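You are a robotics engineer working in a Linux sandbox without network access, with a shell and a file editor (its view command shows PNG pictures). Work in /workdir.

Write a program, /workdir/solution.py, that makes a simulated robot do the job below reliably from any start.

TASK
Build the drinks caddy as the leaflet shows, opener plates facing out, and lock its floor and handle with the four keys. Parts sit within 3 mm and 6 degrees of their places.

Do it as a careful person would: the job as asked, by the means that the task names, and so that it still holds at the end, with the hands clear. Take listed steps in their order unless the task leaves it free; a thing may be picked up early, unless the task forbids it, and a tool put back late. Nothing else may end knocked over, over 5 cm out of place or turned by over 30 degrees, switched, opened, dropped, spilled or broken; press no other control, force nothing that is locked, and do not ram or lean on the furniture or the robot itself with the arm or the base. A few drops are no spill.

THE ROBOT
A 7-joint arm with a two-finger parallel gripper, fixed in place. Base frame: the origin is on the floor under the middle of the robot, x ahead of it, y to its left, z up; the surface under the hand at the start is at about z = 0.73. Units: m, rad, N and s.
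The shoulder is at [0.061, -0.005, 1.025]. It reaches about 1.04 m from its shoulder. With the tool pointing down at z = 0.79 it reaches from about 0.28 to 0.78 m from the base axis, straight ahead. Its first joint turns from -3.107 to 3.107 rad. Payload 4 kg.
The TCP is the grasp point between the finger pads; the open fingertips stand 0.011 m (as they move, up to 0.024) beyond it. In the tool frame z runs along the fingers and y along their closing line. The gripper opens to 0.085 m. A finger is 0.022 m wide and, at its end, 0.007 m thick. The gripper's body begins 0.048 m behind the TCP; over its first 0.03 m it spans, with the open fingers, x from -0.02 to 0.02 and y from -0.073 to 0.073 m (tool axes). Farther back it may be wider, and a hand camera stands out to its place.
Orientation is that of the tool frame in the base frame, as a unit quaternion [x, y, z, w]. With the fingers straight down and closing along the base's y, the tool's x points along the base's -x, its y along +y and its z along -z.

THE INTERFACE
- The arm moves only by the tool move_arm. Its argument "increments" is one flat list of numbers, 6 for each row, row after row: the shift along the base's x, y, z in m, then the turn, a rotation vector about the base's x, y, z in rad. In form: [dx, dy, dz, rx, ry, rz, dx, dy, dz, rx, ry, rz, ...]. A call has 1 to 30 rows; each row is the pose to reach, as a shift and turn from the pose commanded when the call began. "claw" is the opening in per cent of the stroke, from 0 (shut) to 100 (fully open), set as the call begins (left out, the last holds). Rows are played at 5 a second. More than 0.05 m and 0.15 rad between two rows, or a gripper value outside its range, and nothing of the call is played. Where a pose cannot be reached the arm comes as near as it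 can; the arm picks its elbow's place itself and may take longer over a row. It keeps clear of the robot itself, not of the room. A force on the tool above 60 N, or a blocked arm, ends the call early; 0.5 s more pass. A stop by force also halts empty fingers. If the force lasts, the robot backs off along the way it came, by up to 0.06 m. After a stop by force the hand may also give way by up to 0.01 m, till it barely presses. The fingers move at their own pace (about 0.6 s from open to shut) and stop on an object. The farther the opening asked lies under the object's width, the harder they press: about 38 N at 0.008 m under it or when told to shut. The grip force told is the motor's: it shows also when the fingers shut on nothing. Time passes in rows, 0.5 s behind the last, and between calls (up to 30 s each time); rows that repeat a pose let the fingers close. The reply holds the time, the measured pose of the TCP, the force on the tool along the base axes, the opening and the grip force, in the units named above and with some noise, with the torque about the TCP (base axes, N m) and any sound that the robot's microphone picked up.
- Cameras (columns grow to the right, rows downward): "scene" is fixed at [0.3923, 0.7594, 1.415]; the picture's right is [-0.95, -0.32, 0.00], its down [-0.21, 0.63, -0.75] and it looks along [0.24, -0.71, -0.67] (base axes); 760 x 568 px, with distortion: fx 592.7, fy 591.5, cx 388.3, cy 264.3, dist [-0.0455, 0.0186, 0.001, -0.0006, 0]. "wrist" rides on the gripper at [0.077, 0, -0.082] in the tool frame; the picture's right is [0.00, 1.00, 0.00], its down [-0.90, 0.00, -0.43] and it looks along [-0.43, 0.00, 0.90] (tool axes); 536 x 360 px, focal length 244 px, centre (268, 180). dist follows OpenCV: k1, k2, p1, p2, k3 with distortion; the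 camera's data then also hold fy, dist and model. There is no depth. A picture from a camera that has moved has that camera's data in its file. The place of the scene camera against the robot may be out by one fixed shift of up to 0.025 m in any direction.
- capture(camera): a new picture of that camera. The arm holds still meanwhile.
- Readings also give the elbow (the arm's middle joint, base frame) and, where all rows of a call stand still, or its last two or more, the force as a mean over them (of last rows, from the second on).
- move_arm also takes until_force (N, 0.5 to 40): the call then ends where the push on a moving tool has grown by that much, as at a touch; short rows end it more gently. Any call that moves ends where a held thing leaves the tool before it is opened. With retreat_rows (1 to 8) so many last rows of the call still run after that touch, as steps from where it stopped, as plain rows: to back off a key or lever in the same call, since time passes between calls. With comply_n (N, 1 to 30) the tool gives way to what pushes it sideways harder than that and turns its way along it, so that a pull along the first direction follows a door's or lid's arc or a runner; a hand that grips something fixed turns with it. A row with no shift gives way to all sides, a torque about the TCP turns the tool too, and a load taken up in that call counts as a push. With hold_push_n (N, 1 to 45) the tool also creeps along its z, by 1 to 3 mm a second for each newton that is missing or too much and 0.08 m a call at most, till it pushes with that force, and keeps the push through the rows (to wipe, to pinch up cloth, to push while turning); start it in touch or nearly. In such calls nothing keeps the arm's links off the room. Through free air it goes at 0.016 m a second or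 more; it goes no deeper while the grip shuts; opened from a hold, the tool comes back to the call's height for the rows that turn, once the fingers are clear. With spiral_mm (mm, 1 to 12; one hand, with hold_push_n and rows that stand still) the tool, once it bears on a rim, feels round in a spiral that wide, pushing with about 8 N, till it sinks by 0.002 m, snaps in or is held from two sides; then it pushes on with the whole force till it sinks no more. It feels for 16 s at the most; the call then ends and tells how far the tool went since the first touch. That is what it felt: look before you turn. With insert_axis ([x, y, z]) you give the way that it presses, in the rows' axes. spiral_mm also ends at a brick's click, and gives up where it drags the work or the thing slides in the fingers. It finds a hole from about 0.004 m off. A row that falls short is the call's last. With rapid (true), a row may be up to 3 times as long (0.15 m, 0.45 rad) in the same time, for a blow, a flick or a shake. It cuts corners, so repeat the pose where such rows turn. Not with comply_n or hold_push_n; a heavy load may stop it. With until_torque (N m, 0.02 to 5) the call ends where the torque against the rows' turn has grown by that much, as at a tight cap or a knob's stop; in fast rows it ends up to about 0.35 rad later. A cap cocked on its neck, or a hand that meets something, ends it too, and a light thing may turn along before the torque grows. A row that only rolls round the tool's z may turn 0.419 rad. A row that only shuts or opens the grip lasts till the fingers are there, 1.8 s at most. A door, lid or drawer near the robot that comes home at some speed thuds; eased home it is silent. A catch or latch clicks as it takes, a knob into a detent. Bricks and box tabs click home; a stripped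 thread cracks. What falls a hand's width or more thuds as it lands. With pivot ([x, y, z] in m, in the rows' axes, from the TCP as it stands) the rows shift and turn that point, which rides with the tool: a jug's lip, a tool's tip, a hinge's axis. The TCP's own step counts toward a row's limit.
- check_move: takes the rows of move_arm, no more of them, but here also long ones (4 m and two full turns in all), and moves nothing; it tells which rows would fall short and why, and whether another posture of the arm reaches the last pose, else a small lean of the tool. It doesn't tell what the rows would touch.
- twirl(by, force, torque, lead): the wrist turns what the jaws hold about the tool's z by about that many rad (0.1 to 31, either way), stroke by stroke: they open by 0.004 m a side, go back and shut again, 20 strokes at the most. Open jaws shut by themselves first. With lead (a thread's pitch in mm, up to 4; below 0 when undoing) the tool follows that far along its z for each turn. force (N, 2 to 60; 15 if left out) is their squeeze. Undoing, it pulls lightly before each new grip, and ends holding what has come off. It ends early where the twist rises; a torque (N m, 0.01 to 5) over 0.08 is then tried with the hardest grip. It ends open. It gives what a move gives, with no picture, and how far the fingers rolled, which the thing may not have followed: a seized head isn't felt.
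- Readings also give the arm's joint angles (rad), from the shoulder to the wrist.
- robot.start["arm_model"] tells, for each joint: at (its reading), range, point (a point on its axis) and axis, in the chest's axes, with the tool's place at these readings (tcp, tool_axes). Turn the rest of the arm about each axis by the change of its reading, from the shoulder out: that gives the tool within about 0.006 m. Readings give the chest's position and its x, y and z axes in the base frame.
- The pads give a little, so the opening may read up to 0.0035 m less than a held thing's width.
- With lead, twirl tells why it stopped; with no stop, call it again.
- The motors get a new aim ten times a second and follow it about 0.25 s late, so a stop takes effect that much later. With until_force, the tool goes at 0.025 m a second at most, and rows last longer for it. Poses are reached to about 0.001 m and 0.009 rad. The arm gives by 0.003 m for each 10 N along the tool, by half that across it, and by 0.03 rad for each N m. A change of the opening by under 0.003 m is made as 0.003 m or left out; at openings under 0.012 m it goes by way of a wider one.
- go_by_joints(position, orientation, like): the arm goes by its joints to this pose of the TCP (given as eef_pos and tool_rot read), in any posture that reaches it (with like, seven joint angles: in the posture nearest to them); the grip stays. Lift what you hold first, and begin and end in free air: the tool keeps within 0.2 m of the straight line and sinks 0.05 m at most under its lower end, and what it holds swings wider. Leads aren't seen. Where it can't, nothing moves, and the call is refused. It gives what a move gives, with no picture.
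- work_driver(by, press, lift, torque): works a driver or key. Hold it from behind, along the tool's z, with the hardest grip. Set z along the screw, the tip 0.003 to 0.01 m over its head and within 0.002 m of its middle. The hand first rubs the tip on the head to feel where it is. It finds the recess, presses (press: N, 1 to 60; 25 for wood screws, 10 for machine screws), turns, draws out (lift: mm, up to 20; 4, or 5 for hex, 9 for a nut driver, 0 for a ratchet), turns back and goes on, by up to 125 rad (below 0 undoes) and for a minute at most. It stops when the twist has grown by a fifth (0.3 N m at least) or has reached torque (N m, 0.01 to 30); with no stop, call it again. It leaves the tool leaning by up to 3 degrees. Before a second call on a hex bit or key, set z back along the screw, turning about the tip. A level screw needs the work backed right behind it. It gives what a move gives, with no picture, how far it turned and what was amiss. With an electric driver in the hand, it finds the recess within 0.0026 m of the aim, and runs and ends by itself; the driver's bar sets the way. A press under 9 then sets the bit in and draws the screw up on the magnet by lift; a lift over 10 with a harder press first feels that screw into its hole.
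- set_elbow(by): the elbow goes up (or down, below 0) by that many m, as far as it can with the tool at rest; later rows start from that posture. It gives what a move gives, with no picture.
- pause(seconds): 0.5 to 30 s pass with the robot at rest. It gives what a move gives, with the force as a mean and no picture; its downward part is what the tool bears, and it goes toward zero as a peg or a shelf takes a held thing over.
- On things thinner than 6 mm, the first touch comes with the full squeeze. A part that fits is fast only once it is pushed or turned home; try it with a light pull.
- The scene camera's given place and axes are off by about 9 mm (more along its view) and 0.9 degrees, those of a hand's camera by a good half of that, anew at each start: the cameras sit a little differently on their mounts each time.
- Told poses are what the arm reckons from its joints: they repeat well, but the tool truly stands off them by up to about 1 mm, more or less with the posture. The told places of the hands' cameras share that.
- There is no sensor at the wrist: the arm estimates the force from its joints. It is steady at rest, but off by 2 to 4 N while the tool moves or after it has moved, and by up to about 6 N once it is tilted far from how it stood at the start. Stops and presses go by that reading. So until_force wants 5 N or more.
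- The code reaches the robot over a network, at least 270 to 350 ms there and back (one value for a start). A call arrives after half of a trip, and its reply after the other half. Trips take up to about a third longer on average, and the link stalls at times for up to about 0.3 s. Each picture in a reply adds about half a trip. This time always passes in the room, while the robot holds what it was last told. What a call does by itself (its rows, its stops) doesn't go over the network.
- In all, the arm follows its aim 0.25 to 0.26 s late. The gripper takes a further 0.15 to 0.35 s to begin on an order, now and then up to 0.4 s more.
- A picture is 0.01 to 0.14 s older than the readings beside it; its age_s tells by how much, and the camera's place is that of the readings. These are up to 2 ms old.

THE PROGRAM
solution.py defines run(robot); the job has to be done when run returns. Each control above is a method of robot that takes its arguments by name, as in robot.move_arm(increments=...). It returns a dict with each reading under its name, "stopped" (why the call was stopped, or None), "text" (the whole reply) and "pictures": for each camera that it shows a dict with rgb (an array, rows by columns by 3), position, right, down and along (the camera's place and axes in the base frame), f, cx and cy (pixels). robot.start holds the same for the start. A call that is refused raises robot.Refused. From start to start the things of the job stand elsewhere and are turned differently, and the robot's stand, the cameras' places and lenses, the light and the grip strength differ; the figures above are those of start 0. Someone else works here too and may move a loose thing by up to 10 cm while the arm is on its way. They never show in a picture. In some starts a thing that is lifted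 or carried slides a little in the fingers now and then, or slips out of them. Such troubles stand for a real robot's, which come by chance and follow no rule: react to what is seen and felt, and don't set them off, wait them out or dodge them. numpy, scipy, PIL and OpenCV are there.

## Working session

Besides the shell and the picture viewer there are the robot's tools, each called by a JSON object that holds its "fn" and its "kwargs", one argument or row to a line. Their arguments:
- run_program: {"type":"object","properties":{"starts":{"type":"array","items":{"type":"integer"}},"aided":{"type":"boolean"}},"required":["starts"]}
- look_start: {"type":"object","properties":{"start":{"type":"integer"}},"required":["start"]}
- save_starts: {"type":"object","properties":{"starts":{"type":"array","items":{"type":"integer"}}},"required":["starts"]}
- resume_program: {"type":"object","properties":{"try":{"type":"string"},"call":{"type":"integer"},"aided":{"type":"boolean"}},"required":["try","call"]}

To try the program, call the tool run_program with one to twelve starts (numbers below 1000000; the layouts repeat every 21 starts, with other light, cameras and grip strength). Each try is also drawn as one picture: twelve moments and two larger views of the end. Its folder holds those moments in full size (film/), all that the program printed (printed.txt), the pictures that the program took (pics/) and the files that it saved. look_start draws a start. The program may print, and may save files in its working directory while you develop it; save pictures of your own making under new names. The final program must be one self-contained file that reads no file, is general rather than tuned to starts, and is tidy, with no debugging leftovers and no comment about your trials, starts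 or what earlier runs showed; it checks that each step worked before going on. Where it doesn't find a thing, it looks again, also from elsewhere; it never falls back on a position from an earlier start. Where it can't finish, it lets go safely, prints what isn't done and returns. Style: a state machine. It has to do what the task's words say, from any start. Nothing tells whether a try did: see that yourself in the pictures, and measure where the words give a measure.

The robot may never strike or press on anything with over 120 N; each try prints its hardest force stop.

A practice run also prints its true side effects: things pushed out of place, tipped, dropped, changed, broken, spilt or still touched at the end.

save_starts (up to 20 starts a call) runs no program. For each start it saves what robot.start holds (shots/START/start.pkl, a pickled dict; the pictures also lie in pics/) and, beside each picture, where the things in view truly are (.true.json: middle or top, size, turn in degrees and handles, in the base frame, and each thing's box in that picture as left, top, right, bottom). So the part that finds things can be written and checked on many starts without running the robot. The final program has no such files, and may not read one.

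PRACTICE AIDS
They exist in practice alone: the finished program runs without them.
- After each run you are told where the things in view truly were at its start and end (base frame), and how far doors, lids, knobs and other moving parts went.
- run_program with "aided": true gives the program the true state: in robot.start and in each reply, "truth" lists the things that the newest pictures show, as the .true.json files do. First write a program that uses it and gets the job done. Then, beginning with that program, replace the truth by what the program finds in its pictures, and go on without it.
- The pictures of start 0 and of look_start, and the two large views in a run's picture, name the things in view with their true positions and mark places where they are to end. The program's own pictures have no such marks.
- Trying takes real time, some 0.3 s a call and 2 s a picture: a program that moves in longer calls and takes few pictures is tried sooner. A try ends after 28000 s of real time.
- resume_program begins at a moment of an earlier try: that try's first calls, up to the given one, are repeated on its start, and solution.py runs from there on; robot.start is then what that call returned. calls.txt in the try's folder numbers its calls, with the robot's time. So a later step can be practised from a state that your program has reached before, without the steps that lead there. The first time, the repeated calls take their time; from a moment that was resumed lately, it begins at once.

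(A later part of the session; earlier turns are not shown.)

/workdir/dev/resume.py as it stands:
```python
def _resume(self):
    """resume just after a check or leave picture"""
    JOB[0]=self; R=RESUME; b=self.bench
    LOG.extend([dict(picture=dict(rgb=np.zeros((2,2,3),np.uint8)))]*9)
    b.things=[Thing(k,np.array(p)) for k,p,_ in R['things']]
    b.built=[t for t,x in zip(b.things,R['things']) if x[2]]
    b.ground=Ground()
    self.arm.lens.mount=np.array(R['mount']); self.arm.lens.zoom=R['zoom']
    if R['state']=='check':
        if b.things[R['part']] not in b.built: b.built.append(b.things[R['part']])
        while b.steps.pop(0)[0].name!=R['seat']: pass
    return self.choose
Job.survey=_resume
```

```bash
cd /workdir; cat src/f_job.py
```

```text
# ---------------------------------------------------------------- the job

SURVEY = [(0.48, 0.15), (0.48, -0.17), (0.66, -0.17), (0.66, 0.15), (0.62, 0.45), (0.46, 0.47)]
ELSEWHERE = [[(0.42, 0.32), (0.42, 0.0), (0.45, -0.32), (0.6, -0.3), (0.58, 0.0), (0.56, 0.3), (0.5, 0.58)],
             [(0.38, 0.45), (0.38, 0.15), (0.38, -0.15), (0.57, -0.1), (0.72, 0.0), (0.7, 0.28), (0.56, 0.52)]]
SURVEY_OPENING = 30
UP = np.array([0.0, 0.0, 1.0])
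LEADS = {"end": [(0, 0, 18)], "side": [(0, -75, 0), (0, 75, 0)], "cross divider": [(0, -72, 0), (0, 72, 0)],
         "handle": [(112, 0, 9)]}
NUDGES = [(0, 0), (0, 0), (-1.2, 0), (1.2, 0), (0, 1.2), (0, -1.2)]
MOST_SETBACKS, MOST_STATES = 10, 450


def overhead(x, y, height=1.15, bearing=0.0, tilt=25.5):
    """The tool's pose that puts the camera at a point; with the usual tilt it looks straight down."""
    rotation = (spin(z=bearing) @ spin(y=-tilt))[:3, :3] @ DOWN
    return pose(np.array([x, y, height]) - rotation @ CAMERA_MOUNT[:3, 3], rotation)


class Job:
    """The state machine: each state does its work and returns the next one."""

    def __init__(self, robot):
        self.arm, self.bench = Arm(robot), Bench()
        self.errand, self.hold = None, None
        self.exit, self.tries, self.shifts = [], 0, 0
        self.views, self.searches, self.calibrated = [], 0, False
        self.last_trouble = "the job takes too long"

    # ------------------------------------------------------------ helpers

    def way(self):
        return [self.bench.seated(self.errand.seat, place) for place in self.errand.seat.way]

    def tool_for(self, place):
        return place @ inv(self.hold)

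    def leads(self):
        """The points of the held part that enter first, in the tool's frame."""
        return apply(self.hold, np.array(LEADS.get(self.errand.part.kind, [(0, 0, 0)])) * MM)

    def pads(self):
        """The middle of the finger pads, in the tool's frame."""
        return shift(z=finger_swing(self.errand.grip.width)[1] - 10)

    def present_grip(self):
        grip = copy(self.errand.grip)
        grip.tool = inv(self.hold)
        return grip

    def retry(self, reason):
        self.tries += 1
        print("!! retry", reason)
        if self.tries >= len(NUDGES):
            raise Trouble(reason)

    def route(self, target, opening=None):
        part = [self.errand.part] if self.hold is not None else []
        bodies = [bare_hand(round(self.arm.opening if part else opening))]
        bodies += [Solids([Thing(t.kind, self.hold)]) for t in part]
        space = Space(self.bench.others(*part), [t for t in self.bench.built if t not in part])
        return space.route(bodies, self.arm.tool, target, sum(40 if t.kind == "end" else 25 for t in part))

    def follow(self, corners, opening=None):
        """Goes through the corners of a route, with the held part or with the fingers at `opening`."""
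        self.exit = []
        for corner in corners:
            if max(apart(self.arm.tool, corner)) > 1:
                self.exit = [self.arm.tool]
                self.arm.travel(corner, 0.045 if self.hold is None else 0.03)
                self.exit = []
            if self.hold is not None:
                self.check_hold()
            elif abs(self.arm.opening - opening) > 2:
                self.arm.set_opening(opening)

    def bring(self, place):
        """Carries the held part to a place, and looks at it before the way down."""
        self.follow(self.route(self.tool_for(place))[:-1])
        self.refit_hold(self.arm.look())
        self.follow(self.route(self.tool_for(place)))

    def look_from(self, tool):
        """A picture from a pose, or from as far above it as the hand and what it holds need."""
        held = [Thing(self.errand.part.kind, self.hold)] if self.hold is not None else []
        space = Space([t for t in self.bench.things if not held or t is not self.errand.part])
        for height in range(0, 200, 20):
            target = drawn_in(raised(tool, height))
            if min(space.gap(solids, target) for solids in [bare_hand(SURVEY_OPENING)] + [Solids([t]) for t in held]) >= Space.FAR:
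                break
        self.follow(self.route(target, SURVEY_OPENING), SURVEY_OPENING)
        return self.arm.look(held)

    def look_over(self, spots, height=1.15, bearing=0, tilt=25.5):
        """Adds pictures from above some spots; a spot that the arm cannot get to is left out."""
        for x, y in spots:
            try:
                self.views.append(self.look_from(overhead(x, y, height, bearing, tilt)))
            except Trouble:
                if np.linalg.norm(self.arm.force) > 15 or (self.hold is not None and not self.holding()):
                    raise

    def holding(self):
        return -4.5 < self.arm.opening - self.errand.grip.width < 2.5

    def check_hold(self):
        self.errand.part.place = self.arm.tool @ self.hold
        if not self.holding():
            raise Trouble(f"the {self.errand.part.kind} is not in the fingers")

    def close(self):
        """Grasps the part; the fingers centre it, and leave it as it stood between them otherwise."""
        grip = self.errand.grip
        resting = inv(self.arm.tool) @ self.errand.part.place
        self.arm.set_opening(0)
        self.hold = from_step(to_step(resting @ grip.tool) * (1, 0, 1, 0, 1, 0)) @ inv(grip.tool)
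        self.check_hold()

    def let_go(self):
        self.arm.set_opening(self.errand.grip.loose)
        self.hold = None
        self.exit = [raised(self.arm.aim, self.errand.grip.approach)]

    def withdraw(self, back=None):
        """Opens the fingers and takes them off the part."""
        if self.hold is not None:
            self.let_go()
        self.exit = self.exit if back is None else [back]
        self.arm.move(self.exit[0], 0.012)
        self.exit = []

    def touch_down(self, height):
        """Lowers the held part onto the table, which levels it, and opens the fingers a little."""
        part = self.errand.part
        self.exit = [self.arm.aim]
        if not self.arm.feel(-UP, [height - 4, height + 14], [4, 0.6], 7):
            raise Trouble(f"the {part.kind} does not meet the table")
        self.check_hold()
        if part.place[2, 3] - settled(part)[2, 3] > 9 * MM:
            raise Trouble(f"the {part.kind} meets something above the table")
        self.let_go()
        part.place = settled(part)

    def regrip(self, view):
        """Takes the part anew where it stands between the fingers."""
        part, grip = self.errand.part, self.errand.grip
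        self.refit(view, [part])
        if max(apart(self.arm.tool, part.place @ grip.tool)) > 3:
            self.arm.move(part.place @ grip.tool, 0.008)
        self.close()

    def slide(self, places, pace):
        """Slides the held part over the table through some places, `pace` millimetres at a time."""
        places = [levelled(p) for p in [self.errand.part.place] + places]
        tool = inv(places[0]) @ raised(self.arm.aim, 0.2)
        if not self.arm.play([p @ tool for a, b in zip(places, places[1:]) for p in between(a, b, pace * MM, 0.7 * pace * DEG)]):
            raise Trouble(f"the {self.errand.part.kind} does not slide")
        self.check_hold()

    def refit(self, view, things, shifts=(0,), yaws=(0,)):
        """Corrects the place of things that move as one; they may have slid by `shifts` along their x, or turned."""
        fit = fit_on_table([view], things, self.bench.others(*things), [(x, 0, 0, 0, 0, yaw) for x in shifts for yaw in yaws])
        if fit.score < 0.55:
            raise Trouble(f"the {things[0].kind} is not where it was")
        fit.adopt()
        return fit

    def refit_caddy(self, view, shifts=(0,)):
        return self.refit(view, [t for t in self.bench.built if t is not self.errand.part], shifts)

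    def refit_hold(self, view):
        """The part is taken to sit as it did, unless the picture shows that it has slid between the pads.

        A key slides straight down; a board that is held off its middle also tips toward its heavy end."""
        part = self.errand.part
        part.place = view.tool @ self.hold
        others, tips = Solids(self.bench.others(part)), part.kind != "key"
        down = view.tool[:3, :3].T @ -UP
        frame = view.tool @ self.pads() @ spin(y=np.arctan2(down[0], down[2]) / DEG)
        fit = Fit([view], [part], others, frame, [0.1, 0.15, 0.1, 0.1, 0.08, 0.1])
        seeds = [(0, 0)]
        if fit.score < 0.7:
            seeds += [(z, angle) for z in range(-8, 41, 8) for angle in (range(-30, 31, 10) if tips else [0])]
        prior, search = [0.8, 0.15, 4, 0.1, 4 if tips else 0.08, 0.1], {0: 2, 2: 5, 4: 6} if tips else {0: 2.5, 2: 5}
        slid = max((Fit([view], [part], others, frame, prior, search, (0, 0, z, 0, angle, 0)) for z, angle in seeds),
                   key=lambda f: f.score - np.abs(f.offset) @ (0.002, 0, 0.001, 0, 0.004, 0))
        print("    slid?", round(fit.score, 2), round(slid.score, 2), slid.offset)
        if slid.score > fit.score + (0.05 if slid.offset[4] > 3 else 0.15) and (tips or abs(slid.offset[2]) > 2):
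            fit = slid
        part.place = frame @ from_step(fit.offset * Fit.UNIT * (tips, 1, 1, 1, 1, 1)) @ inv(frame) @ part.place
        self.hold = inv(view.tool) @ part.place
        return fit

    def refit_hole(self, view, shifts):
        """Places the caddy by the end that the handle is to pass; returns how far (mm) that end's hole leans away."""
        seat, part = self.errand.seat, self.errand.part
        run = self.bench.frame @ seat.mirror
        ends = sorted(self.bench.fitted("end"), key=lambda t: (inv(run) @ t.place)[0, 3])
        end = ends[seat.manner == "push"]
        foot = pose(end.place[:3, 3], run[:3, :3])
        fit = max((Fit([view], [end], Solids(self.bench.others(end)), foot, [2, 2, 0.3, 0.05, 3, 1.5], search, (x, 0, 0, 0, 0, 0))
                   for x in shifts for search in (None, {0: 5, 1: 3, 4: 5})), key=lambda f: f.score - 0.003 * abs(f.offset[0]))
        print("    hole", round(fit.score, 2), fit.count, fit.offset)
        if fit.score < 0.5:
            raise Trouble("the caddy is not where it was")
        move = foot @ from_step(fit.offset * Fit.UNIT * (1, 1, 0, 0, 0, 1)) @ inv(foot)
        for thing in self.bench.built:
            if thing is not part:
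                thing.place = move @ thing.place
        return (SILL + 9) * np.sin(fit.offset[4] * DEG)

    def sight(self, shifts=(0,)):
        """Measures the held part and its seat in one picture."""
        view = self.arm.look()
        self.refit_hold(view)
        if self.errand.part.kind == "handle":
            return self.refit_hole(view, shifts)
        self.refit_caddy(view)
        riders = self.bench.riders()
        if riders:
            fit = Fit([view], riders, Solids(self.bench.others(*riders)), self.bench.frame, [3, 0.2, 0.2, 0.03, 0.03, 0.03], {0: 5})
            print("    riders", round(fit.score, 2), fit.count, fit.offset)
            if fit.score > 0.65 and abs(fit.offset[0]) > 3:
                fit.adopt()
        return 0.0

    def shortfall(self, lean=0.0):
        """How far (mm) the handle still has to go through a hole that leans away."""
        return -(inv(self.way()[-1]) @ self.errand.part.place)[0, 3] / MM + lean

    def advance(self, rows, origin, force):
        """Takes the tool from `origin` through some rows of the part's way in; returns False if it was stopped."""
        frame = self.way()[-2]
        steps = [shift(depth, a, b) if self.errand.part.kind == "handle" else shift(a, b, -depth) @ spin(x=pitch)
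                 for depth, a, b, pitch in rows]
        free = self.arm.play([frame @ step @ inv(frame) @ origin for step in steps], until_force=force)
        self.check_hold()
        return free

    def hold_serves(self):
        """Whether the part can be put in as it sits in the fingers."""
        part, grip = self.errand.part, self.errand.grip
        slip = np.abs(to_step(inv(self.pads()) @ self.hold @ grip.tool @ self.pads())) / Fit.UNIT
        space = Space(self.bench.others(part), [t for t in self.bench.built if t is not part])
        return slip.max() < (3 if part.kind == "key" else 7) and put_margin(space, part.kind, self.way(), self.present_grip()) > 2

    def is_seated(self, view):
        """Whether a picture shows the part at home; if it shows it a little off, the part's place is taken from it."""
        part, seat = self.errand.part, self.errand.seat
        with suppress(Trouble):
            self.refit_caddy(view)
        part.place = self.bench.seated(seat, seat.home)
        others = Solids(self.bench.others(part))
        snug = Fit([view], [part], others, part.place, [0.7, 0.7, 0.5, 0.3, 0.3, 0.3])
        free = max((Fit([view], [part], others, part.place, [2, 2, 3, 1, 1, 1], {0: 5, 1: 5, 2: 8}, (0, 0, z, 0, 0, 0))
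                    for z in (0, 12, 24)), key=lambda fit: fit.score - 0.002 * abs(fit.offset[2]))
        print("    seated", round(snug.score, 2), round(free.score, 2), free.count, free.offset.round(1))
        if snug.score > max(0.65, free.score - 0.15) or (free.score > 0.65 and np.abs(free.offset[:3]).max() < 5):
            return True
        if free.score > 0.65:
            part.place = free.moved()[0].place
        return False

    def entered(self, depth):
        """Whether the held part's leading points have come that far along their way in."""
        start, home = self.way()[-2:]
        run = (home[:3, 3] - start[:3, 3]) / np.linalg.norm(home[:3, 3] - start[:3, 3])
        gone = (apply(self.arm.tool, self.leads()) - apply(self.tool_for(start), self.leads())) @ run / MM
        print("    gone", gone, "of", round(depth, 1))
        return gone.min() > depth

    # ------------------------------------------------------------ states

    def begin(self):
        self.arm.move(raised(self.arm.tool, max(1.04 - self.arm.tool[2, 3], 0) / MM))
        self.arm.swing_to(overhead(*SURVEY[0]))
        return self.search

    def search(self):
        """Looks the table over, from other spots each time that something stays unseen."""
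        self.look_over(([SURVEY] + ELSEWHERE)[self.searches % 3])
        self.searches += 1
        return self.list_things if self.bench.built else self.meet_floor

    def meet_floor(self):
        """Finds the floor, and calibrates the hand camera on it."""
        floor = find_floor(self.views)
        for bearing, tilt in ((70, 20), (-70, 10)):
            self.look_over([floor.place[:2, 3] - (0.03, 0)], 1.12, bearing, tilt)
        if calibrate(self.views, floor, []) < 0.6:
            self.arm.lens.mount, self.arm.lens.zoom = np.eye(4), 1.0
            raise Trouble("the floor is not clearly to be seen")
        self.bench.things, self.bench.built = [floor], [floor]
        return self.list_things

    def list_things(self):
        """Finds every part; one that has fallen or was moved is looked at again from near by."""
        bench, held = self.bench, [self.errand.part] if self.hold is not None else []
        doubtful = [t for t in take_stock(bench, self.views, held) if self.calibrated or nearest_rest(t)[0]]
        for thing in doubtful:
            for bearing in (-50, 50):
                self.look_over([thing.place[:2, 3] - 0.04 * turn([0, 0, bearing * DEG])[:2, 0]], 0.95, bearing, 15)
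        if doubtful:
            bench.things = bench.others(*doubtful)
            take_stock(bench, self.views, held)
        if not self.calibrated:
            self.look_over([bench.frame[:2, 3] + (0.03, 0)], 0.95, 0, 10)
            calibrate(self.views, bench.built[0], bench.others(*bench.built))
            centre_fingers(self.views)
            self.calibrated = True
        self.views, self.searches = [], 0
        return self.reseat if held else self.choose

    def choose(self):
        if not self.bench.steps:
            return self.inspect
        if self.bench.steps[0][0].manner == "centre":
            return self.gauge
        self.errand = self.bench.next_errand()
        return self.approach

    def approach(self):
        part, grip, flip = self.errand.part, self.errand.grip, self.errand.flip
        part.place = part.place @ flip
        self.follow(self.route(raised(part.place @ grip.tool, grip.approach), grip.wide), grip.wide)
        view = self.arm.look()
        if self.errand.seat.manner == "push":
            self.refit_caddy(view)
        self.refit(view, self.bench.built if self.errand.seat.manner == "centre" else [part],
                   yaws=(0, -10, 10) if part.kind == "key" else (0,))
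        self.arm.settle(raised(part.place @ grip.tool, grip.approach))
        return self.take

    def take(self):
        part, manner = self.errand.part, self.errand.seat.manner
        self.exit, self.tries = [self.arm.aim], 0
        if self.arm.feel(-UP, [self.errand.grip.approach], [5], 12):
            raise Trouble(f"the fingers met something at the {part.kind}")
        way = self.way()
        self.close()
        if manner == "drag":
            self.slide(way[-1:], 5)
            return self.leave
        if manner == "slide" and max(apart(part.place, way[-1])) < 36:
            return self.slide_end
        return {"push": self.align, "centre": self.centre_handle}.get(manner, self.lift)

    def lift(self):
        self.arm.move(raised(self.arm.aim, 35), 0.012)
        self.check_hold()
        return self.carry

    def carry(self):
        self.bring(self.way()[0])
        return {"park": self.park, "slide": self.stand_end}.get(self.errand.seat.manner, self.align)

    def park(self):
        self.refit_hold(self.arm.look())
        self.arm.settle(self.tool_for(self.way()[0]))
        self.touch_down(32)
        self.errand.part.parkings += 1
        return self.leave

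    def leave(self):
        """Lets go of a part that stands on the table, and sees that it stays there."""
        part = self.errand.part
        self.withdraw()
        part.place = settled(part)
        self.refit(self.arm.look(), [part])
        return self.choose

    def reseat(self):
        """Stands a part that sits badly in the fingers on the table, and takes it anew."""
        if self.errand.seat.manner == "park":
            return self.set_down
        spot = self.bench.resting_spot(self.errand.part, 0, [self.present_grip(), self.errand.grip])
        self.bring(raised(spot, 32))
        self.touch_down(32)
        self.regrip(self.arm.look())
        return self.lift

    def set_down(self):
        """Puts the held part down at the nearest spot with room."""
        part = self.errand.part
        self.bring(raised(self.bench.resting_spot(part, nearest_rest(part)[0], [self.present_grip()]), 32))
        self.touch_down(32)
        return self.leave

    def stand_end(self):
        """Stands the end on the table before its tenon and takes it anew, so that it is truly upright."""
        self.sight()
        self.arm.settle(self.tool_for(self.way()[0]), self.leads().mean(0))
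        self.touch_down(32)
        view = self.arm.look()
        self.refit_caddy(view)
        self.regrip(view)
        return self.hook_end

    def hook_end(self):
        """Lays one wall of the mortise against the tenon and swings the other wall round its corner."""
        seat, before = self.errand.seat, self.bench.frame
        self.exit = [self.arm.aim, raised(self.arm.aim, 35)]
        moves = [(117, 3.5, 9), (107.3, 3.5, 9), (107.3, -1.5, 9), (105, -2.3, 0), (98, -1.6, -0.7)]
        self.slide([before @ seat.mirror @ end_askew(seat.hand, *move) for move in moves], 1.5)
        self.refit_caddy(self.arm.look(), (0, -10 * seat.mirror[0, 0]))
        if abs((inv(before) @ self.bench.frame)[0, 3]) < 4 * MM:
            return self.slide_end
        self.retry(f"the {seat.name} does not go on its tenon")
        self.slide([self.errand.part.place @ shift(10)], 2)
        return self.hook_end

    def slide_end(self):
        self.slide([self.bench.frame @ self.errand.seat.home @ shift(x) for x in (26, -5)], 3)
        return self.release

    def align(self):
        self.sight()
        if self.errand.seat.manner != "push" and not self.hold_serves():
            self.retry(f"the {self.errand.part.kind} keeps sliding in the fingers")
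            return self.reseat
        a, b = NUDGES[self.tries]
        nudge = shift(0, b, a) if self.errand.part.kind == "handle" else shift(a, b, 0)
        self.exit = [self.arm.aim]
        for _ in range(3):
            target, lead = self.tool_for(self.way()[1] @ nudge), self.leads().mean(0)
            error = np.linalg.norm(apply(target, lead) - apply(self.arm.tool, lead)) / MM
            self.arm.settle(target, lead)
            if error < 2 or self.errand.seat.manner == "drop":
                break
            self.sight()
        return self.enter_hole if self.errand.part.kind == "handle" else self.insert

    def enter_hole(self):
        """Feels for the hole with the handle's tip; an end that leans away shows that the tip is blocked."""
        entry = self.arm.aim
        self.exit = [entry] + self.exit
        before = self.shortfall()
        self.advance(straight(0, 4, 1) + creeping(4, 14, 2.2 if self.tries else 1.5) + creeping(14, 18), entry, 10)
        lean = self.sight((0, 6))
        depth = before - self.shortfall(lean) - 4
        print("    gone", round(depth, 1), "lean", round(lean, 1))
        if depth > 6:
            return self.thread if self.errand.seat.manner == "thread" else self.push_through
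        self.retry(f"the {self.errand.seat.name} does not go in")
        self.arm.move(entry, 0.005)
        return self.align

    def thread(self):
        """Slides the handle nose down, so that it cannot bind, until it balances in the first end."""
        stroke, before = self.shortfall(), self.bench.frame
        while stroke > 2 and apart(before, self.bench.frame)[0] < 25:
            self.advance(straight(0, min(stroke, 25), 2), self.arm.aim, 12)
            stroke = self.shortfall(self.sight((0, 8, 16, 24)))
            print("    short", round(stroke, 1))
            left = self.shortfall()
            self.arm.settle(self.tool_for(self.way()[-1] @ shift(-left)), apply(self.hold, (left * MM, 0, 9 * MM)))
        if stroke > 2:
            raise Trouble("the handle binds in the first end")
        self.arm.move(self.tool_for(raised(self.bench.frame @ self.errand.seat.home, 0.5)), 0.002)
        return self.release

    def push_through(self):
        self.advance(creeping(0, self.shortfall()), self.arm.aim, 12)
        self.withdraw()
        self.bench.steps.pop(0)
        return self.choose

    def gauge(self):
        """Measures from above how evenly the handle stands out of the ends."""
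        bench = self.bench
        view = self.look_from(overhead(*bench.frame[:2, 3], 1.14, heading(bench.frame) / DEG - 90))
        riders = bench.riders()
        self.refit(view, [t for t in bench.built if t not in riders], np.linspace(-24, 24, 7))
        self.refit(view, riders, np.linspace(-24, 24, 7))
        offset = (inv(bench.frame) @ bench.fitted("handle")[0].place)[0, 3] / MM
        print("    short", round(offset, 1))
        if abs(offset) < (1.2 if self.shifts < 3 else 2.5):
            self.shifts = 0
            bench.steps.pop(0)
            return self.choose
        self.shifts += 1
        if self.shifts > 6:
            raise Trouble("the handle does not come to the middle")
        self.errand = bench.next_errand()
        return self.approach

    def centre_handle(self):
        rows = [(x, y, z + 0.6, 0) for x, y, z, _ in creeping(0, self.shortfall())]
        self.advance(rows + [(rows[-1][0], 0, 0, 0)], self.arm.aim, 12)
        self.withdraw()
        return self.choose

    def insert(self):
        """Goes in slowly, swaying at each mouth, and sees after each that the part has passed it."""
        seat, kind = self.errand.seat, self.errand.part.kind
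        start, home = self.way()[-2:]
        length = apart(start, home)[0]
        clear, depth, passed = self.arm.aim, 0.0, True
        self.exit = [clear] + self.exit
        if seat.manner == "press":
            self.advance([(0, -x, 0, 0) for x in range(1, 5)], clear, 15)
        entry = self.arm.aim
        for rows in seat.stages if kind != "key" or self.tries else []:
            passed, depth = self.advance(rows, entry, 15), rows[-1][0]
            if passed and kind != "key" and seat.manner != "drop":
                self.refit_hold(self.arm.look())
                passed = self.entered(depth - 3.5)
            if not passed:
                break
        if passed:
            if seat.manner != "drop":
                rows = straight(0, 10, 1.5) if depth == 0 else []
                self.advance(rows + straight(max(depth, 10), length - 4, 5) + straight(length - 4, length + 3, 1.5), entry, 15)
            if self.entered(length - 3.5):
                return self.release
        self.retry(f"the {seat.name} does not go in")
        self.arm.move(entry, 0.008)
        self.arm.move(clear)
        return self.reseat if self.tries % 3 == (1 if seat.manner == "drop" else 0) else self.align

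    def release(self):
        part, seat = self.errand.part, self.errand.seat
        self.withdraw(self.tool_for(self.way()[0]) if part.kind == "key" else None)
        part.place = self.bench.seated(seat, seat.home)
        return self.check

    def check(self):
        """Sees that the part has stayed in its seat, if need be from above too."""
        view = self.arm.look()
        if not self.is_seated(view) and not self.is_seated(self.look_from(overhead(*self.bench.frame[:2, 3], 1.1, 40))):
            raise Trouble(f"the {self.errand.seat.name} is not in its place")
        if self.errand.part not in self.bench.built:
            self.bench.built.append(self.errand.part)
        self.bench.steps.pop(0)
        return self.choose

    def inspect(self):
        """Looks at the finished caddy from both ends; the hand stays high above it."""
        bench = self.bench
        self.look_over([apply(bench.frame, (x, 0, 0))[:2] for x in (-0.17, 0.17)], 1.14)
        fits = [Fit(self.views, [t], Solids(bench.others(t)), t.place, [2, 2, 1.5, 1, 1, 2], {0: 3, 1: 3}) for t in bench.built]
        print("    seated", [(round(f.score, 2), f.count) for f in fits])
        amiss = [fit.things[0].kind for fit in fits if fit.count > 20 and fit.score < 0.4]
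        print(f"Not sure of the {', '.join(amiss)}." if amiss else "Done: the caddy is built and locked.")

    def recover(self):
        """Backs out into free air, to look the table over again."""
        if self.hold is not None:
            self.arm.set_opening(0)
            if not self.holding():
                self.bench.things = [t for t in self.bench.things if t is not self.errand.part or t in self.bench.built]
                self.let_go()
            elif self.errand.seat.manner in ("push", "centre", "drag") or self.errand.part.place[2, 3] < TABLE + 2 * MM:
                self.let_go()
        exits, self.exit, self.tries = self.exit, [], 0
        for place in exits:
            self.arm.play(glide(self.arm.aim, place, 0.01, 0.05))
        return self.search

    def give_up(self):
        """Puts down what the hand holds, draws back, and tells what is left."""
        for action in (self.recover, self.set_down, self.recover):
            with suppress(Trouble, self.arm.robot.Refused):
                if self.hold is not None or action != self.set_down:
                    action()
        with suppress(Trouble, self.arm.robot.Refused):
            if self.hold is not None:
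                self.arm.feel(-UP, [400], [4], 7)
                self.withdraw()
            self.arm.move(drawn_in(raised(self.arm.aim, max(1.04 - self.arm.aim[2, 3], 0) / MM)))
        left = ", ".join(seats[0].name for seats in self.bench.steps if seats[0].manner != "centre")
        print(f"Not done, because {self.last_trouble}. Still to be put in: {left or 'nothing'}.")


def run(robot):
    job = Job(robot)
    state, setbacks = job.begin, 0
    for _ in range(MOST_STATES):
        try:
            state = state()
        except Exception as trouble:
            setbacks += 1
            job.last_trouble = trouble
            state = job.recover
        if state is None:
            return
        if setbacks > MOST_SETBACKS:
            break
    job.give_up()
```

```bash
cd /workdir; cat src/d_plan.py
```

```text
# ---------------------------------------------------------------- grips and seats

ENOUGH, PLENTY = 3.0, 9.0
SILL = 172.5


class Grip:
    """A way to hold a part. `cost` tells, in millimetres of clearance, how much less it is liked."""

    def __init__(self, width, point, toward, tilt=0, roll=0, cost=0.0, spare=18, approach=40.0, frame=np.eye(4)):
        self.width, self.cost, self.approach = width, cost, approach
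        self.wide, self.loose = round(width + spare), round(width + 9)
        self.tool = frame @ grasp(point, toward, tilt, roll, width)


def key_grip(tilt, cost):
    """Across the head, with the pads set outward so that they stay off the end."""
    lean = abs(tilt) * DEG
    return Grip(28, (11 * np.cos(lean) - 4, 0, 23.5 + 11 * np.sin(lean)), 0, tilt, cost=cost, spare=14)


END_GRIPS = [Grip(18, (0, 0, 165), toward, tilt, cost=abs(tilt) / 5, approach=60)
             for toward in (90, -90) for tilt in (0, 10, 20, -10)]
SIDE_GRIPS = [Grip(8, (0, along * sense, 48), 90 * sense, tilt, cost=abs(tilt) / 5 + abs(along - 16) / 8)
              for sense in (1, -1) for along in (16, 28, 0) for tilt in (0, 12, -10)]
CROSS_GRIPS = [Grip(6, (0, along * sense, 29), 90 * sense, tilt, cost=abs(tilt) / 5 + abs(along - 22) / 8)
               for sense in (1, -1) for along in (22, 0) for tilt in (0, 12, 24)]
SHORT_GRIPS = [Grip(6, (0, along * sense, 36), 90 * sense, tilt, cost=abs(along - 20) / 4)
               for sense in (1, -1) for along, tilt in ((20, 12), (20, 9), (25, 15))]
LOW_KEY_GRIPS = [key_grip(tilt, cost) for tilt, cost in ((-27, 0), (-24, 0.5), (-31, 0.5))]
HIGH_KEY_GRIPS = [key_grip(tilt, abs(tilt + 10) / 8) for tilt in (-10, 0, -20, -30)]
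THREAD_GRIPS = [Grip(26, (-26, 0, 1.5 + 11 * np.sin(tilt * DEG)), 0, tilt, cost=(44 - tilt) / 8, spare=12)
                for tilt in (44, 34, 24)]
PUSH_GRIPS = [Grip(26, (50, 0, 5), 0, tilt, spare=12) for tilt in (18, 10)]
CENTRE_GRIPS = [Grip(26, (0, 0, 5), toward, 10, spare=12) for toward in (0, 180)]
DRAG_GRIPS = [Grip(50, (along, 0, 8), toward, tilt, cost=abs(tilt) / 5, spare=14)
              for along in (98, -98) for toward in (0, 180) for tilt in (0, -15, 15)]
PARK_GRIPS = {
    "key": [Grip(width, (0, 0, height), toward, tilt, cost=abs(tilt) / 8 + toward / 90 + (height - 24) / 4, spare=14)
            for width, toward in ((28, 0), (11, 90)) for tilt in (0, -18, 18, -32, 32) for height in (24, 31)],
    "handle": [Grip(26, (along, 0, 7.5), 0, 0, roll, cost=abs(roll) / 4 + abs(along) / 30, spare=12)
               for along in (0, 40, -40) for roll in (0, 8, -8, 14, -14)],
}
SEAT_GRIPS = {"key": LOW_KEY_GRIPS, "handle": THREAD_GRIPS, "side": SIDE_GRIPS, "cross divider": CROSS_GRIPS,
              "short divider": SHORT_GRIPS}


def next_rest(kind, rest):
    """The rest that is a quarter turn nearer to upright."""
    return 0 if (kind, rest) == ("key", 2) else rest - 1


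@lru_cache(maxsize=None)
def turning_grips(kind, rest):
    """Grips across the axis about which a fallen part turns to its next rest; the hand leans before and after."""
    grips, then = [], RESTS[kind][next_rest(kind, rest)][2]
    for up in [(RESTS[kind][rest] @ flip)[2] for flip in flips(kind)]:
        frame = pose(rotation=np.c_[then[:3], np.cross(up[:3], then[:3]), up[:3]])
        points = apply(inv(frame), SHAPES[kind].solids[0][1]) / MM
        low, high = points.min(0), points.max(0)
        middle = np.maximum((low + high) / 2, high - (30, np.inf, 30))
        for tilt in (45, 35, 55):
            sin, cos = np.sin(tilt * DEG), np.cos(tilt * DEG)
            lowest = (1.5 + 11 * cos - then[3] / MM, -np.inf, 1.5 + 11 * sin - up[3] / MM)
            tip = np.maximum(middle - 8 * np.array([sin, 0, cos]), lowest)
            grips += [Grip(high[1] - low[1], tip, toward, tilt * sense, cost=abs(tilt - 45) / 6, spare=12, frame=frame)
                      for toward, sense in ((0, -1), (180, 1))]
    return grips


@lru_cache(maxsize=None)
def shifting_grips(kind, rest):
    """Grips from above for a fallen part that first has to go to a better spot."""
    size = np.ptp(apply(RESTS[kind][rest], body(kind).cloud), axis=0) / MM
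    return [Grip(size[axis], (0, 0, max(1.5 + 11 * np.sin(abs(tilt) * DEG), size[2] - 35)), toward, tilt,
                 cost=abs(tilt) / 8 + size[axis] / 20, spare=12, frame=inv(RESTS[kind][rest]))
            for axis, toward in ((1, 0), (1, 180), (0, 90), (0, -90)) if size[axis] < 75 for tilt in (0, 20, -20)]


def straight(first, last, pace):
    """Rows of an insertion. Each gives the depth, two sideways offsets (mm) and a pitch (degrees)."""
    return [(depth, 0, 0, 0) for depth in np.linspace(first, last, int(np.ceil(abs(last - first) / pace)) + 1)[1:]]


def swaying(first, mouth, last, across, along):
    """Rows that go slowly and in circles through the mouth of an opening."""
    share = np.linspace(0, 1, 46)
    size, angle = np.interp(share, (0, 0.15, 0.5, 0.9, 1), (0, 0.6, 1, 1, 0)), share * 10 * np.pi
    circles = zip(mouth - 1.5 + 6 * share, across * size * np.cos(angle), along * size * np.sin(angle), 0 * share)
    return straight(first, mouth - 1.5, 2) + list(circles) + straight(mouth + 4.5, last, 2)


def creeping(first, last, radius=1.4):
    """A slow advance in circles that swell and shrink, so that an end that leans along is set free again."""
    swells = int(np.ceil(abs(last - first) / 5))
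    share = np.linspace(0, 1, 27 * swells + 1)[1:]
    size, angle = radius * np.abs(np.sin(share * swells * np.pi)), share * swells * 7.5 * np.pi
    return list(zip(first + (last - first) * share, size * np.cos(angle), size * np.sin(angle), 0 * share))


def corner_by_corner():
    """A side goes in pitched: one corner finds its groove, and is pushed deep into it while the other finds its own."""
    rows = swaying(0, 5, 10, 2.5, 0) + swaying(10, 15.4, 30, 2.5, 0)
    return [(depth, across, np.interp(depth, (0, 2, 10, 13.5, 20, 26), (0, 3, 3, -2.5, -2.5, 0)),
             np.interp(depth, (0, 1.5, 22, 30), (0, 4, 4, 0))) for depth, across, _, _ in rows]


class Seat:
    """A part's way home: its poses in the caddy's frame, of which the last two bound the insertion.

    `stages` hold the rows that take the part through each opening on that last stretch."""

    def __init__(self, name, kind, manner, home, steps, grips, side=1, stages=()):
        self.name, self.kind, self.manner, self.grips, self.stages = name, kind, manner, grips, stages
        self.mirror = np.eye(4) if side > 0 else HALF_TURN
        self.home = self.mirror @ home
        self.way = [self.mirror @ step @ home for step in steps]


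def end_askew(hand, depth, aside, angle):
    """An end whose mortise has its leading wall (on the side `hand`) at `depth` and `aside` of the tenon's flank."""
    return shift(depth, hand * (25 + aside)) @ spin(z=hand * angle) @ shift(9, -hand * 25.5)


def end_seat(name, side, hand):
    outside = end_askew(hand, 117, 3.5, 9) @ shift(-77)
    seat = Seat(name, "end", "slide", shift(77), [raised(outside, 32), outside, shift()], END_GRIPS, side)
    seat.hand = hand
    return seat


def table_seat(kind, place, grips):
    return Seat(f"{kind}'s spot on the table", kind, "park", place, [shift(z=32), shift()], grips)


def leaflet_steps():
    """The leaflet's steps in order; each lists the seats of which one is to be filled."""
    home, along = shift(), spin(z=90)
    sides = {"left": 1, "right": -1}
    key_way = [shift(14, 0, 38), shift(0, 0, 26), home]
    nose_down = shift(-77, 0, SILL + 9.6) @ spin(y=2) @ shift(z=-9)
    steps = [[end_seat(f"{name} end", side, hand) for hand in (1, -1)] for name, side in sides.items()]
    steps += [[Seat(f"{name} floor key", "key", "press", shift(92.5, 0, 2), key_way, LOW_KEY_GRIPS, side,
                    [swaying(0, 4, 15, 0.5, 2.2)])] for name, side in sides.items()]
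    steps += [[Seat(f"{name} side", "side", "lower", shift(0, 72, 24) @ along, [shift(z=96), shift(z=86), home],
                    SIDE_GRIPS, side, [corner_by_corner()])] for name, side in (("far", -1), ("near", 1))]
    halving = [swaying(0, 4, 15, 2.1, 2.1), swaying(15, 28, 34, 2.1, 2.1)]
    steps.append([Seat("cross divider", "cross divider", "lower", shift(z=48), [shift(z=66), shift(z=52), home],
                       CROSS_GRIPS, 1, halving)])
    steps.append([Seat("short divider", "short divider", "drop", shift(z=48) @ along,
                       [shift(z=64) @ spin(z=askew), shift(z=52), shift(z=18)], SHORT_GRIPS, 1, halving)
                  for askew in (20, -20)])
    steps.append([Seat("handle's first end", "handle", "thread", shift(-77, 0, SILL),
                       [nose_down @ shift(x) @ shift(77, 0, -SILL) for x in (-140, -125, 0)], THREAD_GRIPS, side) for side in (1, -1)])
    steps.append([Seat("handle", "handle", "push", shift(z=SILL), [shift(x, 0, 0.6) for x in (-77, -48, 0)], PUSH_GRIPS, side)
                  for side in (1, -1)])
    centring = [Seat("handle's middle", "handle", "centre", shift(z=SILL), [home, home], CENTRE_GRIPS)]
    for name, side in sides.items():
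        steps += [centring, [Seat(f"{name} handle key", "key", "lower", shift(93, 0, SILL - 4), key_way, HIGH_KEY_GRIPS, side,
                                  [swaying(0, 4, 15, 1.9, 1.9)])]]
    return steps + [centring]


@lru_cache(maxsize=None)
def body(kind):
    return Solids([Thing(kind, np.eye(4))])


def pick_margin(space, place, grip, least=-np.inf):
    tools = [place @ grip.tool, raised(place @ grip.tool, grip.approach)]
    margin = min(reach_margin(tools[0]) + 2, reach_margin(tools[1]) + 8)
    return margin if margin < least else min(margin, space.sweep(bare_hand(grip.wide), tools, least))


def put_margin(space, kind, way, grip, least=-np.inf):
    tools = [place @ grip.tool for place in way]
    margin = min(reach_margin(tool) for tool in tools)
    if margin < least:
        return margin
    margin = min([margin] + [space.far.gap(body(kind), place) / MM for place in way])
    return margin if margin < least else min(margin, space.sweep(bare_hand(grip.loose), tools, least))


class Errand:
    """One part, taken with one grip (from its other side if `flip` is a half turn) to one seat."""

    def __init__(self, part, flip, grip, seat, merit=0.0):
        self.part, self.flip, self.grip, self.seat, self.merit = part, flip, grip, seat, merit


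def space_to_pick(part, things, built):
    """The space around a part; the hand may come close to the caddy where the part is in it."""
    inside = Solids(built).gap(body(part.kind), part.place) < 5 * MM
    return Space([t for t in things if t is not part], [t for t in built if inside and t is not part])


def best_errand(parts, seats, frame, things, built, enough=ENOUGH):
    """The errand with the most room for the hand, or None if none has enough."""
    best = None
    for part in parts:
        putting = Space([t for t in things if t is not part], [t for t in built if t is not part])
        picking = space_to_pick(part, things, built)
        for seat in seats:
            way = [frame @ place for place in seat.way]
            for grip in sorted(seat.grips, key=lambda g: g.cost):
                least = max(enough, best.merit + grip.cost) if best else enough
                put = min(put_margin(putting, part.kind, way, grip, least), PLENTY) if least < PLENTY else 0
                for flip in flips(part.kind) if put > least else []:
                    place = part.place @ flip
                    if seat.manner == "push" and max(apart(place, way[0])) > 70:
                        continue
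                    margin = min(put, pick_margin(picking, place, grip, least))
                    twists = sum(abs(attitude(p @ grip.tool)[2]) for p in (place, way[-1]))
                    merit = margin - grip.cost - 0.2 * twists
                    if margin > enough and (best is None or merit > best.merit):
                        best = Errand(part, flip, grip, seat, merit)
    return best


# ---------------------------------------------------------------- what to do next

WORK_ZONE = Shape().solid(2, rectangle(-165, 165, -86, 86), 0, 60)


class Bench:
    """What stands where on the table, and which steps of the leaflet are left."""

    def __init__(self):
        self.steps = leaflet_steps()
        self.things, self.built = [], []
        self.ground, self.site = None, None

    @property
    def frame(self):
        return self.built[0].place

    def others(self, *things):
        return [t for t in self.things if t not in things]

    def fitted(self, kind):
        return [t for t in self.built if t.kind == kind]

    def riders(self):
        """The handle and its keys, which can slide together in the ends."""
        return [t for t in self.built if t.place[2, 3] > TABLE + 0.1]

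    def seated(self, seat, place):
        """A pose of a seat in the base frame; the handle's keys go with the handle, which can slide."""
        slack = [t.place[:2, 3] - self.frame[:2, 3] for t in self.fitted("handle") if seat.kind == "key"]
        return pose(np.r_[sum(slack, np.zeros(2)), 0]) @ self.frame @ place

    def loose(self, *kinds):
        return [t for t in self.things if t.kind in kinds and t not in self.built]

    def next_errand(self):
        """Stands up what has fallen, clears the work zone, draws the floor to a good site, then follows the leaflet."""
        if len(self.built) > 1:
            self.site = self.frame
        elif self.site is None:
            self.site = self._pick_site()
        return self._righting() or self._clearing() or self._dragging() or self._building()

    def _righting(self):
        for part in self.loose(*SEAT_GRIPS):
            rest = nearest_rest(part)[0]
            if not rest:
                continue
            for enough in (ENOUGH, 0.5, -3):
                errand = (self._parking(part, next_rest(part.kind, rest), turning_grips(part.kind, rest), max(enough, 0.5))
                          or self._parking(part, rest, shifting_grips(part.kind, rest), enough))
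                if errand:
                    return errand
            raise Trouble(f"there is no way to stand the fallen {part.kind} up")
        return None

    def _clearing(self):
        for part in self.loose(*PARK_GRIPS):
            grips = THREAD_GRIPS if part.kind == "handle" else PARK_GRIPS["key"]
            if part.parkings < 3 and not self._well_placed(part, part.place, self._finished_space(part), grips, ENOUGH):
                errand = self._parking(part, 0, PARK_GRIPS[part.kind])
                if errand:
                    return errand
        return None

    def _dragging(self):
        if max(apart(self.frame, self.site)) < 4:
            return None
        errand = self._drag_to(self.site, self.things)
        if errand is None:
            raise Trouble("there is no room to draw the floor to its site")
        return errand

    def _building(self):
        seats = self.steps[0]
        kind = seats[0].kind
        parts = self.fitted(kind) if seats[0].manner in ("push", "centre") else self.loose(kind)
        if kind in ("end", "side") and parts:
            parts = [min(parts, key=lambda t: apart(t.place, self.frame @ seats[0].home)[0])]
        errand = best_errand(parts, seats, self.frame, self.things, self.built)
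        for part in parts:
            if errand is None and part in self.loose(*PARK_GRIPS) and not self._takers(part, seats[0].grips):
                errand = self._parking(part, 0, PARK_GRIPS[kind])
        errand = errand or best_errand(parts, seats, self.frame, self.things, self.built, 0.5)
        if errand is None:
            raise Trouble(f"there is no way to bring the {seats[0].name} to its place")
        return errand

    def _drag_to(self, site, things):
        steps = [inv(self.frame) @ p for p in [self.frame] + between(self.frame, site, 0.02, 0.1)]
        seat = Seat("floor's site", "floor", "drag", shift(), steps, DRAG_GRIPS)
        return best_errand(self.built, [seat], self.frame, things, self.built)

    def _pick_site(self):
        """The nearest place for the floor at which every step is in reach and has room."""
        fixed = [t for t in self.things if t.kind not in PARK_GRIPS or not self._takers(t, PARK_GRIPS[t.kind])]
        spread = np.arange(-90, 91, 15)
        moves = sorted(((x, y, yaw) for x in spread for y in spread for yaw in (0, -7, 7, -14, 14)),
                       key=lambda m: np.hypot(m[0], m[1]) + 3 * abs(m[2]))
        for need in (ENOUGH + 2.5, ENOUGH + 0.5):
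            for x, y, yaw in moves:
                site = shift(x, y) @ self.frame @ spin(z=yaw)
                if self._workable(site, fixed, need) and (not (x or y or yaw) or self._drag_to(site, fixed)):
                    return site
        raise Trouble("there is no place with room to build the caddy")

    def _workable(self, site, fixed, need):
        """Tries each step against reach and the things that stay; the caddy itself leaves room for the hand."""
        for seats in self.steps[2:4] + self.steps[:2] + self.steps[4:]:
            around = [t for t in fixed if t.kind not in ("floor", "end", seats[0].kind)]
            space = Space(around)
            for frame in [site] + [site @ shift(-6)] * (seats is self.steps[1]):
                if not any(put_margin(space, seat.kind, [frame @ p for p in seat.way], grip, need) >= need
                           for seat in seats for grip in seat.grips):
                    return False
        return True

    def _finished_space(self, part):
        """The space around a loose part once the caddy stands."""
        caddy = [Thing("floor", self.site)] + [Thing(s[0].kind, self.site @ s[0].home) for s in leaflet_steps()[:8]]
        return Space(caddy + self.others(part, *self.built))

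    def _well_placed(self, part, place, space, grips, need):
        """Whether a part is out of the work zone, and can be taken when its turn comes."""
        zones = Solids([Thing("zone", p, WORK_ZONE) for p in (self.site, self.frame)])
        return zones.gap(body(part.kind), place) / MM > need + 2 and any(
            pick_margin(space, place @ flip, grip, need) > need for grip in grips for flip in flips(part.kind))

    def _spots(self, part, rest=0, room=15):
        """Bare places on the table with `room` millimetres all round, the nearest first."""
        around, spots = Solids(self.others(part)), self.ground.spots
        for x, y in spots[np.argsort(np.linalg.norm(spots - part.place[:2, 3], axis=1))]:
            for yaw in np.r_[np.arctan2(y, x) / DEG + np.array([0, 90, 180, -90, 45, -45, 135, -135]), 90, -90] * DEG:
                place = on_table(x, y, yaw) @ RESTS[part.kind][rest]
                if self.ground.bare(part.kind, place) and around.gap(body(part.kind), place, room * MM) >= room * MM:
                    yield place

    def _takers(self, part, grips, enough=ENOUGH):
        """Those of some grips with which a part can be taken from where it is."""
        space = space_to_pick(part, self.things, self.built)
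        return [g for g in grips if any(pick_margin(space, part.place @ flip, g, enough) > enough for flip in flips(part.kind))]

    def _parking(self, part, rest, grips, enough=ENOUGH):
        """An errand that puts a part down in some rest, at a spot from which it can be taken on."""
        grips, space = self._takers(part, grips, enough), self._finished_space(part)
        later = turning_grips(part.kind, rest) if rest else SEAT_GRIPS[part.kind]
        for need in (PLENTY, ENOUGH + 2) if grips else ():
            for place in self._spots(part, rest):
                if self._well_placed(part, place, space, later, need):
                    seats = [table_seat(part.kind, inv(self.frame) @ place, grips)]
                    errand = best_errand([part], seats, self.frame, self.things, self.built, enough)
                    if errand and self._room_for(part, place, errand.grip):
                        return errand
        return None

    def _room_for(self, part, place, grip):
        return put_margin(Space(self.others(part)), part.kind, [raised(place, 32), place], grip, ENOUGH + 2) > ENOUGH + 2

    def resting_spot(self, part, rest, grips):
        """A place to stand a held part, with room for the hand at each of some grips."""
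        for room in (50, 30, 15):
            for place in self._spots(part, rest, room):
                if all(self._room_for(part, place, grip) for grip in grips):
                    return place
        raise Trouble(f"there is no room to put the {part.kind} down")
```

```bash
cd /workdir; cat dev/debug.py; cat build.py; cat s.sh d.sh
```

```text
# ================================================================ development only
import pickle, time, traceback
np.set_printoptions(precision=2, suppress=True, linewidth=200)
_F=open('dbg.txt','w'); _print=print
def print(*a): _print(*a,file=_F); _F.flush()
LOG = []; TRUTH = {}; JOB = [None]; NCALL = [0]; LAST = [None]
def _kind(n): return n.replace('caddy ','').replace('tusk ','').replace('end rack','rack').replace('board rack','rack')
def _tplace(t):
    k=_kind(t['name']); p=on_table(*t['centre'][:2],t['yaw']*DEG); p[2,3]=t['foot_top_z'][0]
    if t['name']=='end rack': p=p@spin(z=180)
    if k=='leaflet': p=p@spin(z=90)@shift(-96.5)
    return p
def TRUTH_THINGS():
    return [Thing(_kind(t['name']),_tplace(t)) for t in TRUTH.values() if _kind(t['name']) in SHAPES]
class Spy:
    def __init__(s,r): s.r=r; s.start=r.start; s.Refused=r.Refused; s.t=0
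    def rot(s,r):
        R=Rotation.from_quat(r['tool_rot']); d=(R*s.__dict__.get('R',R).inv()).as_rotvec()/DEG; s.R=R; return d.round(1)
    def __getattr__(s,n):
        def f(**k):
            r=getattr(s.r,n)(**k); NCALL[0]+=1
            if NCALL[0]>1000: print('>> too many calls'); raise SystemExit
            if n=='capture':
                LAST[0]=r.get('truth')
                j=JOB[0]
                for t in r.get('truth') or []:
                    if 'yaw' in t and 'size' in t:
                        if j.calibrated and _kind(t['name']) in SHAPES and t['tilt']>20 and t['foot_top_z'][0]<0.76: print(f"    ?? {t['name']} lies at {t['centre']} yaw {t['yaw']} tilt {t['tilt']}")
                        elif j.calibrated and _kind(t['name']) in SHAPES:
                            q=_tplace(t); pc=r['pictures'][k['camera']]
                            tool=pose(pc['position'],np.c_[pc['right'],pc['down'],pc['along']])@inv(CAMERA_MOUNT)
                            d=min([apart(tool@j.hold if j.hold is not None and o is j.errand.part else o.place,q)[0] for o in j.bench.things if o.kind==_kind(t['name'])] or [0])
                            if d>4.5+6*(t['name']=='caddy leaflet')+9*any(o.kind=='short divider' for o in j.bench.built): print(f"    ?? {t['name']} is {d:.0f} mm off the model: {t['centre']} yaw {t['yaw']} tilt {t['tilt']}")
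                LOG.append(dict(picture=r['pictures'][k['camera']],camera=k['camera'],opening=j.arm.opening,mount=j.arm.lens.mount,zoom=j.arm.lens.zoom,truth=r.get('truth'),call=NCALL[0],
                    things=[(t.kind,t.place.copy(),t in j.bench.built) for t in j.bench.things],hold=j.hold,
                    part=j.bench.things.index(j.errand.part) if j.errand and j.errand.part in j.bench.things else None,state=getattr(j,'dbg',''),seat=j.errand and j.errand.seat.name))
                print(f'    [{NCALL[0]}] picture {len(LOG)-1}')
                if j.errand and 'handle' in j.errand.seat.name and j.dbg not in('approach','carry','check'): _relative(('end','handle','key'))
            elif n!='check_move':
                s.t=r['time_s']
                inc=np.reshape(k.get('increments',[0]*6),(-1,6))
                print(f"    [{NCALL[0]}] {r['time_s']:.0f}s {n[:4]} {len(inc)} {inc[-1]/Fit.UNIT} {' '.join(f'{a[0]}{b:.0f}' for a,b in k.items() if a in('claw','until_force'))} -> {r['eef_pos']} R{s.rot(r)} F{r['contact_force']} T{r['ft_torque']} w{r['gripper_width']*1000:.1f} el{r['elbow'][2]:.2f} {(r['stopped'] or '')[:60]}")
            return r
        return f
def _wrap(cls,name):
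    f=getattr(cls,name)
    def g(self,*a,**k):
        r=f(self,*a,**k)
        if r is not None and hasattr(r,'score'):
            print(f'    {name} {r.things[0].kind} x{len(r.things)} score {r.score:.2f} n{r.count} off {r.offset}')
            LOG[-1]['after']=[(t.kind,t.place.copy(),t in self.bench.built) for t in self.bench.things]
        return r
    setattr(cls,name,g)
for _n in ('refit','refit_hold'): _wrap(Job,_n)
def _relative(only=None):
    T=[t for t in LAST[0] or [] if 'yaw' in t and 'size' in t]; fl=[t for t in T if t['name']=='caddy floor']
    if not fl: return
    p=_tplace(fl[0]); p=p@HALF_TURN if p[1,0]<0 else p
    o=f"  truth floor {fl[0]['centre']} {fl[0]['yaw']} t{fl[0]['tilt']}:"
    for t in T:
        q=inv(p)@_tplace(t)
        if t is not fl[0] and np.abs(q[:2,3]).max()<0.135 and _kind(t['name']) not in('key block','rack') and (not only or (_kind(t['name']) in only and (t['name']!='tusk key' or q[2,3]>0.1))): o+=f" {_kind(t['name'])}{(q[:3,3]/MM).round(0).astype(int).tolist()}/{heading(q)/DEG:.0f}/t{t['tilt']}"
    print(o)
def _state(name):
    f=getattr(Job,name)
    def g(self):
        self.dbg=name; JOB[0]=self
        e=self.errand
        print(f"  {name}" if name!='approach' else f"== {e.seat.name}: {e.part.kind} at {e.part.place[:3,3].round(3).tolist()} merit {e.merit:.1f} grip {to_step(e.grip.tool)[:3]/MM} z {e.grip.tool[:3,2]}")
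        try: r=f(self)
        except Trouble as t: print('!! trouble in',name,':',t); raise
        except Exception: print('!! CRASH',traceback.format_exc()); raise
        if name in('check','gauge','inspect'): _relative()
        if name=='list_things': print('    stock',[(t.kind,nearest_rest(t)[0],t.place[:3,3].round(3).tolist()) for t in self.bench.things if nearest_rest(t)[0]])
        return r
    setattr(Job,name,g)
for _n in STATES: _state(_n)
_run=run
def run(robot):
    t0=time.process_time()
    try: _run(Spy(robot))
    except SystemExit: pass
    except Exception: _print(traceback.format_exc()[-600:]); print(traceback.format_exc())
    finally:
        for x in LOG: x['picture']=dict(x['picture'],rgb=cv2.imencode('.png',x['picture']['rgb'])[1])
        pickle.dump(LOG,open('log.pkl','wb')); print('cpu',round(time.process_time()-t0))
        _print(''.join(l for l in open('dbg.txt') if l.startswith(('Not','Done','>>')))[-500:])
"""python build.py [final] [resume RUN PIC [done=N]] [extra.py ...]"""
import glob,sys,re,pickle,base64
s=''.join(open(f).read() for f in sorted(glob.glob('/workdir/src/*.py')))
if 'final' not in sys.argv:
    body=s[s.index('# ------------------------------------------------------------ states'):s.index('\ndef run(')]
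    s+='\nSTATES=%r\n'%re.findall(r'    def (\w+)\(self\)',body)+open('/workdir/dev/debug.py').read()
    if 'resume' in sys.argv:
        i=sys.argv.index('resume'); x=pickle.load(open(f'/workdir/runs/{sys.argv[i+1]}/log.pkl','rb'))[int(sys.argv[i+2])]
        d=dict(things=[(k,p.tolist(),b) for k,p,b in x.get('after') or x['things']],mount=x['mount'].tolist(),zoom=float(x['zoom']),part=x['part'],seat=x['seat'],state=x['state'])
        s+=f'RESUME={d!r}\n'+open('/workdir/dev/resume.py').read(); print('picture was call',x['call'],x['state'],x['seat'])
    for a in sys.argv[1:]:
        if a.endswith('.py'): s+=open(a).read()
open('/workdir/solution.py','w').write(s); compile(s,'solution.py','exec'); print(s.count('\n'),'lines')
#!/bin/bash
# s.sh run : short story of each try
for d in /workdir/runs/$1*; do echo "--- $(basename $d): $(grep -E "^==|!!|^Not|^Done|^>>" $d/dbg.txt | sed 's/: [a-z ]* at \[.*/;/; s/^== //; s/.s spot on the table/-park/; s/left /L/; s/right /R/; s/floor key/fk/; s/handle key/hk/; s/ divider//; s/trouble in //; s/ the / /g; s/handle.s first end/h1/; s/handle.s middle/hm/' | uniq -c | sed 's/^ *1 //' | tr -s ' ' | tr '\n' ' ' | cut -c1-${2:-700})"; done
#!/bin/bash
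# d.sh run pattern lines-after [lines-before]
grep -B${4:-0} -A${3:-30} -m1 -- "$2" /workdir/runs/$1/dbg.txt | tr -s ' ' | sed 's/\[ /[/g; s/ \]/]/g; s/ -\?0\. / 0 /g; s/ -\?0\. / 0 /g; s/ R\[[^]]*\]//; s/ el[0-9.]*//; s/stopped in row/stop/; s/ the force on the tool.*/ force/; s/ move / m/; s/^ //' | ( [ -n "$T" ] && cat || sed 's/ T\[[^]]*\]//' ) | sed -E 's/([0-9]\.[0-9])[0-9]( |\])/\1\2/g' | cut -c1-${W:-170}
```

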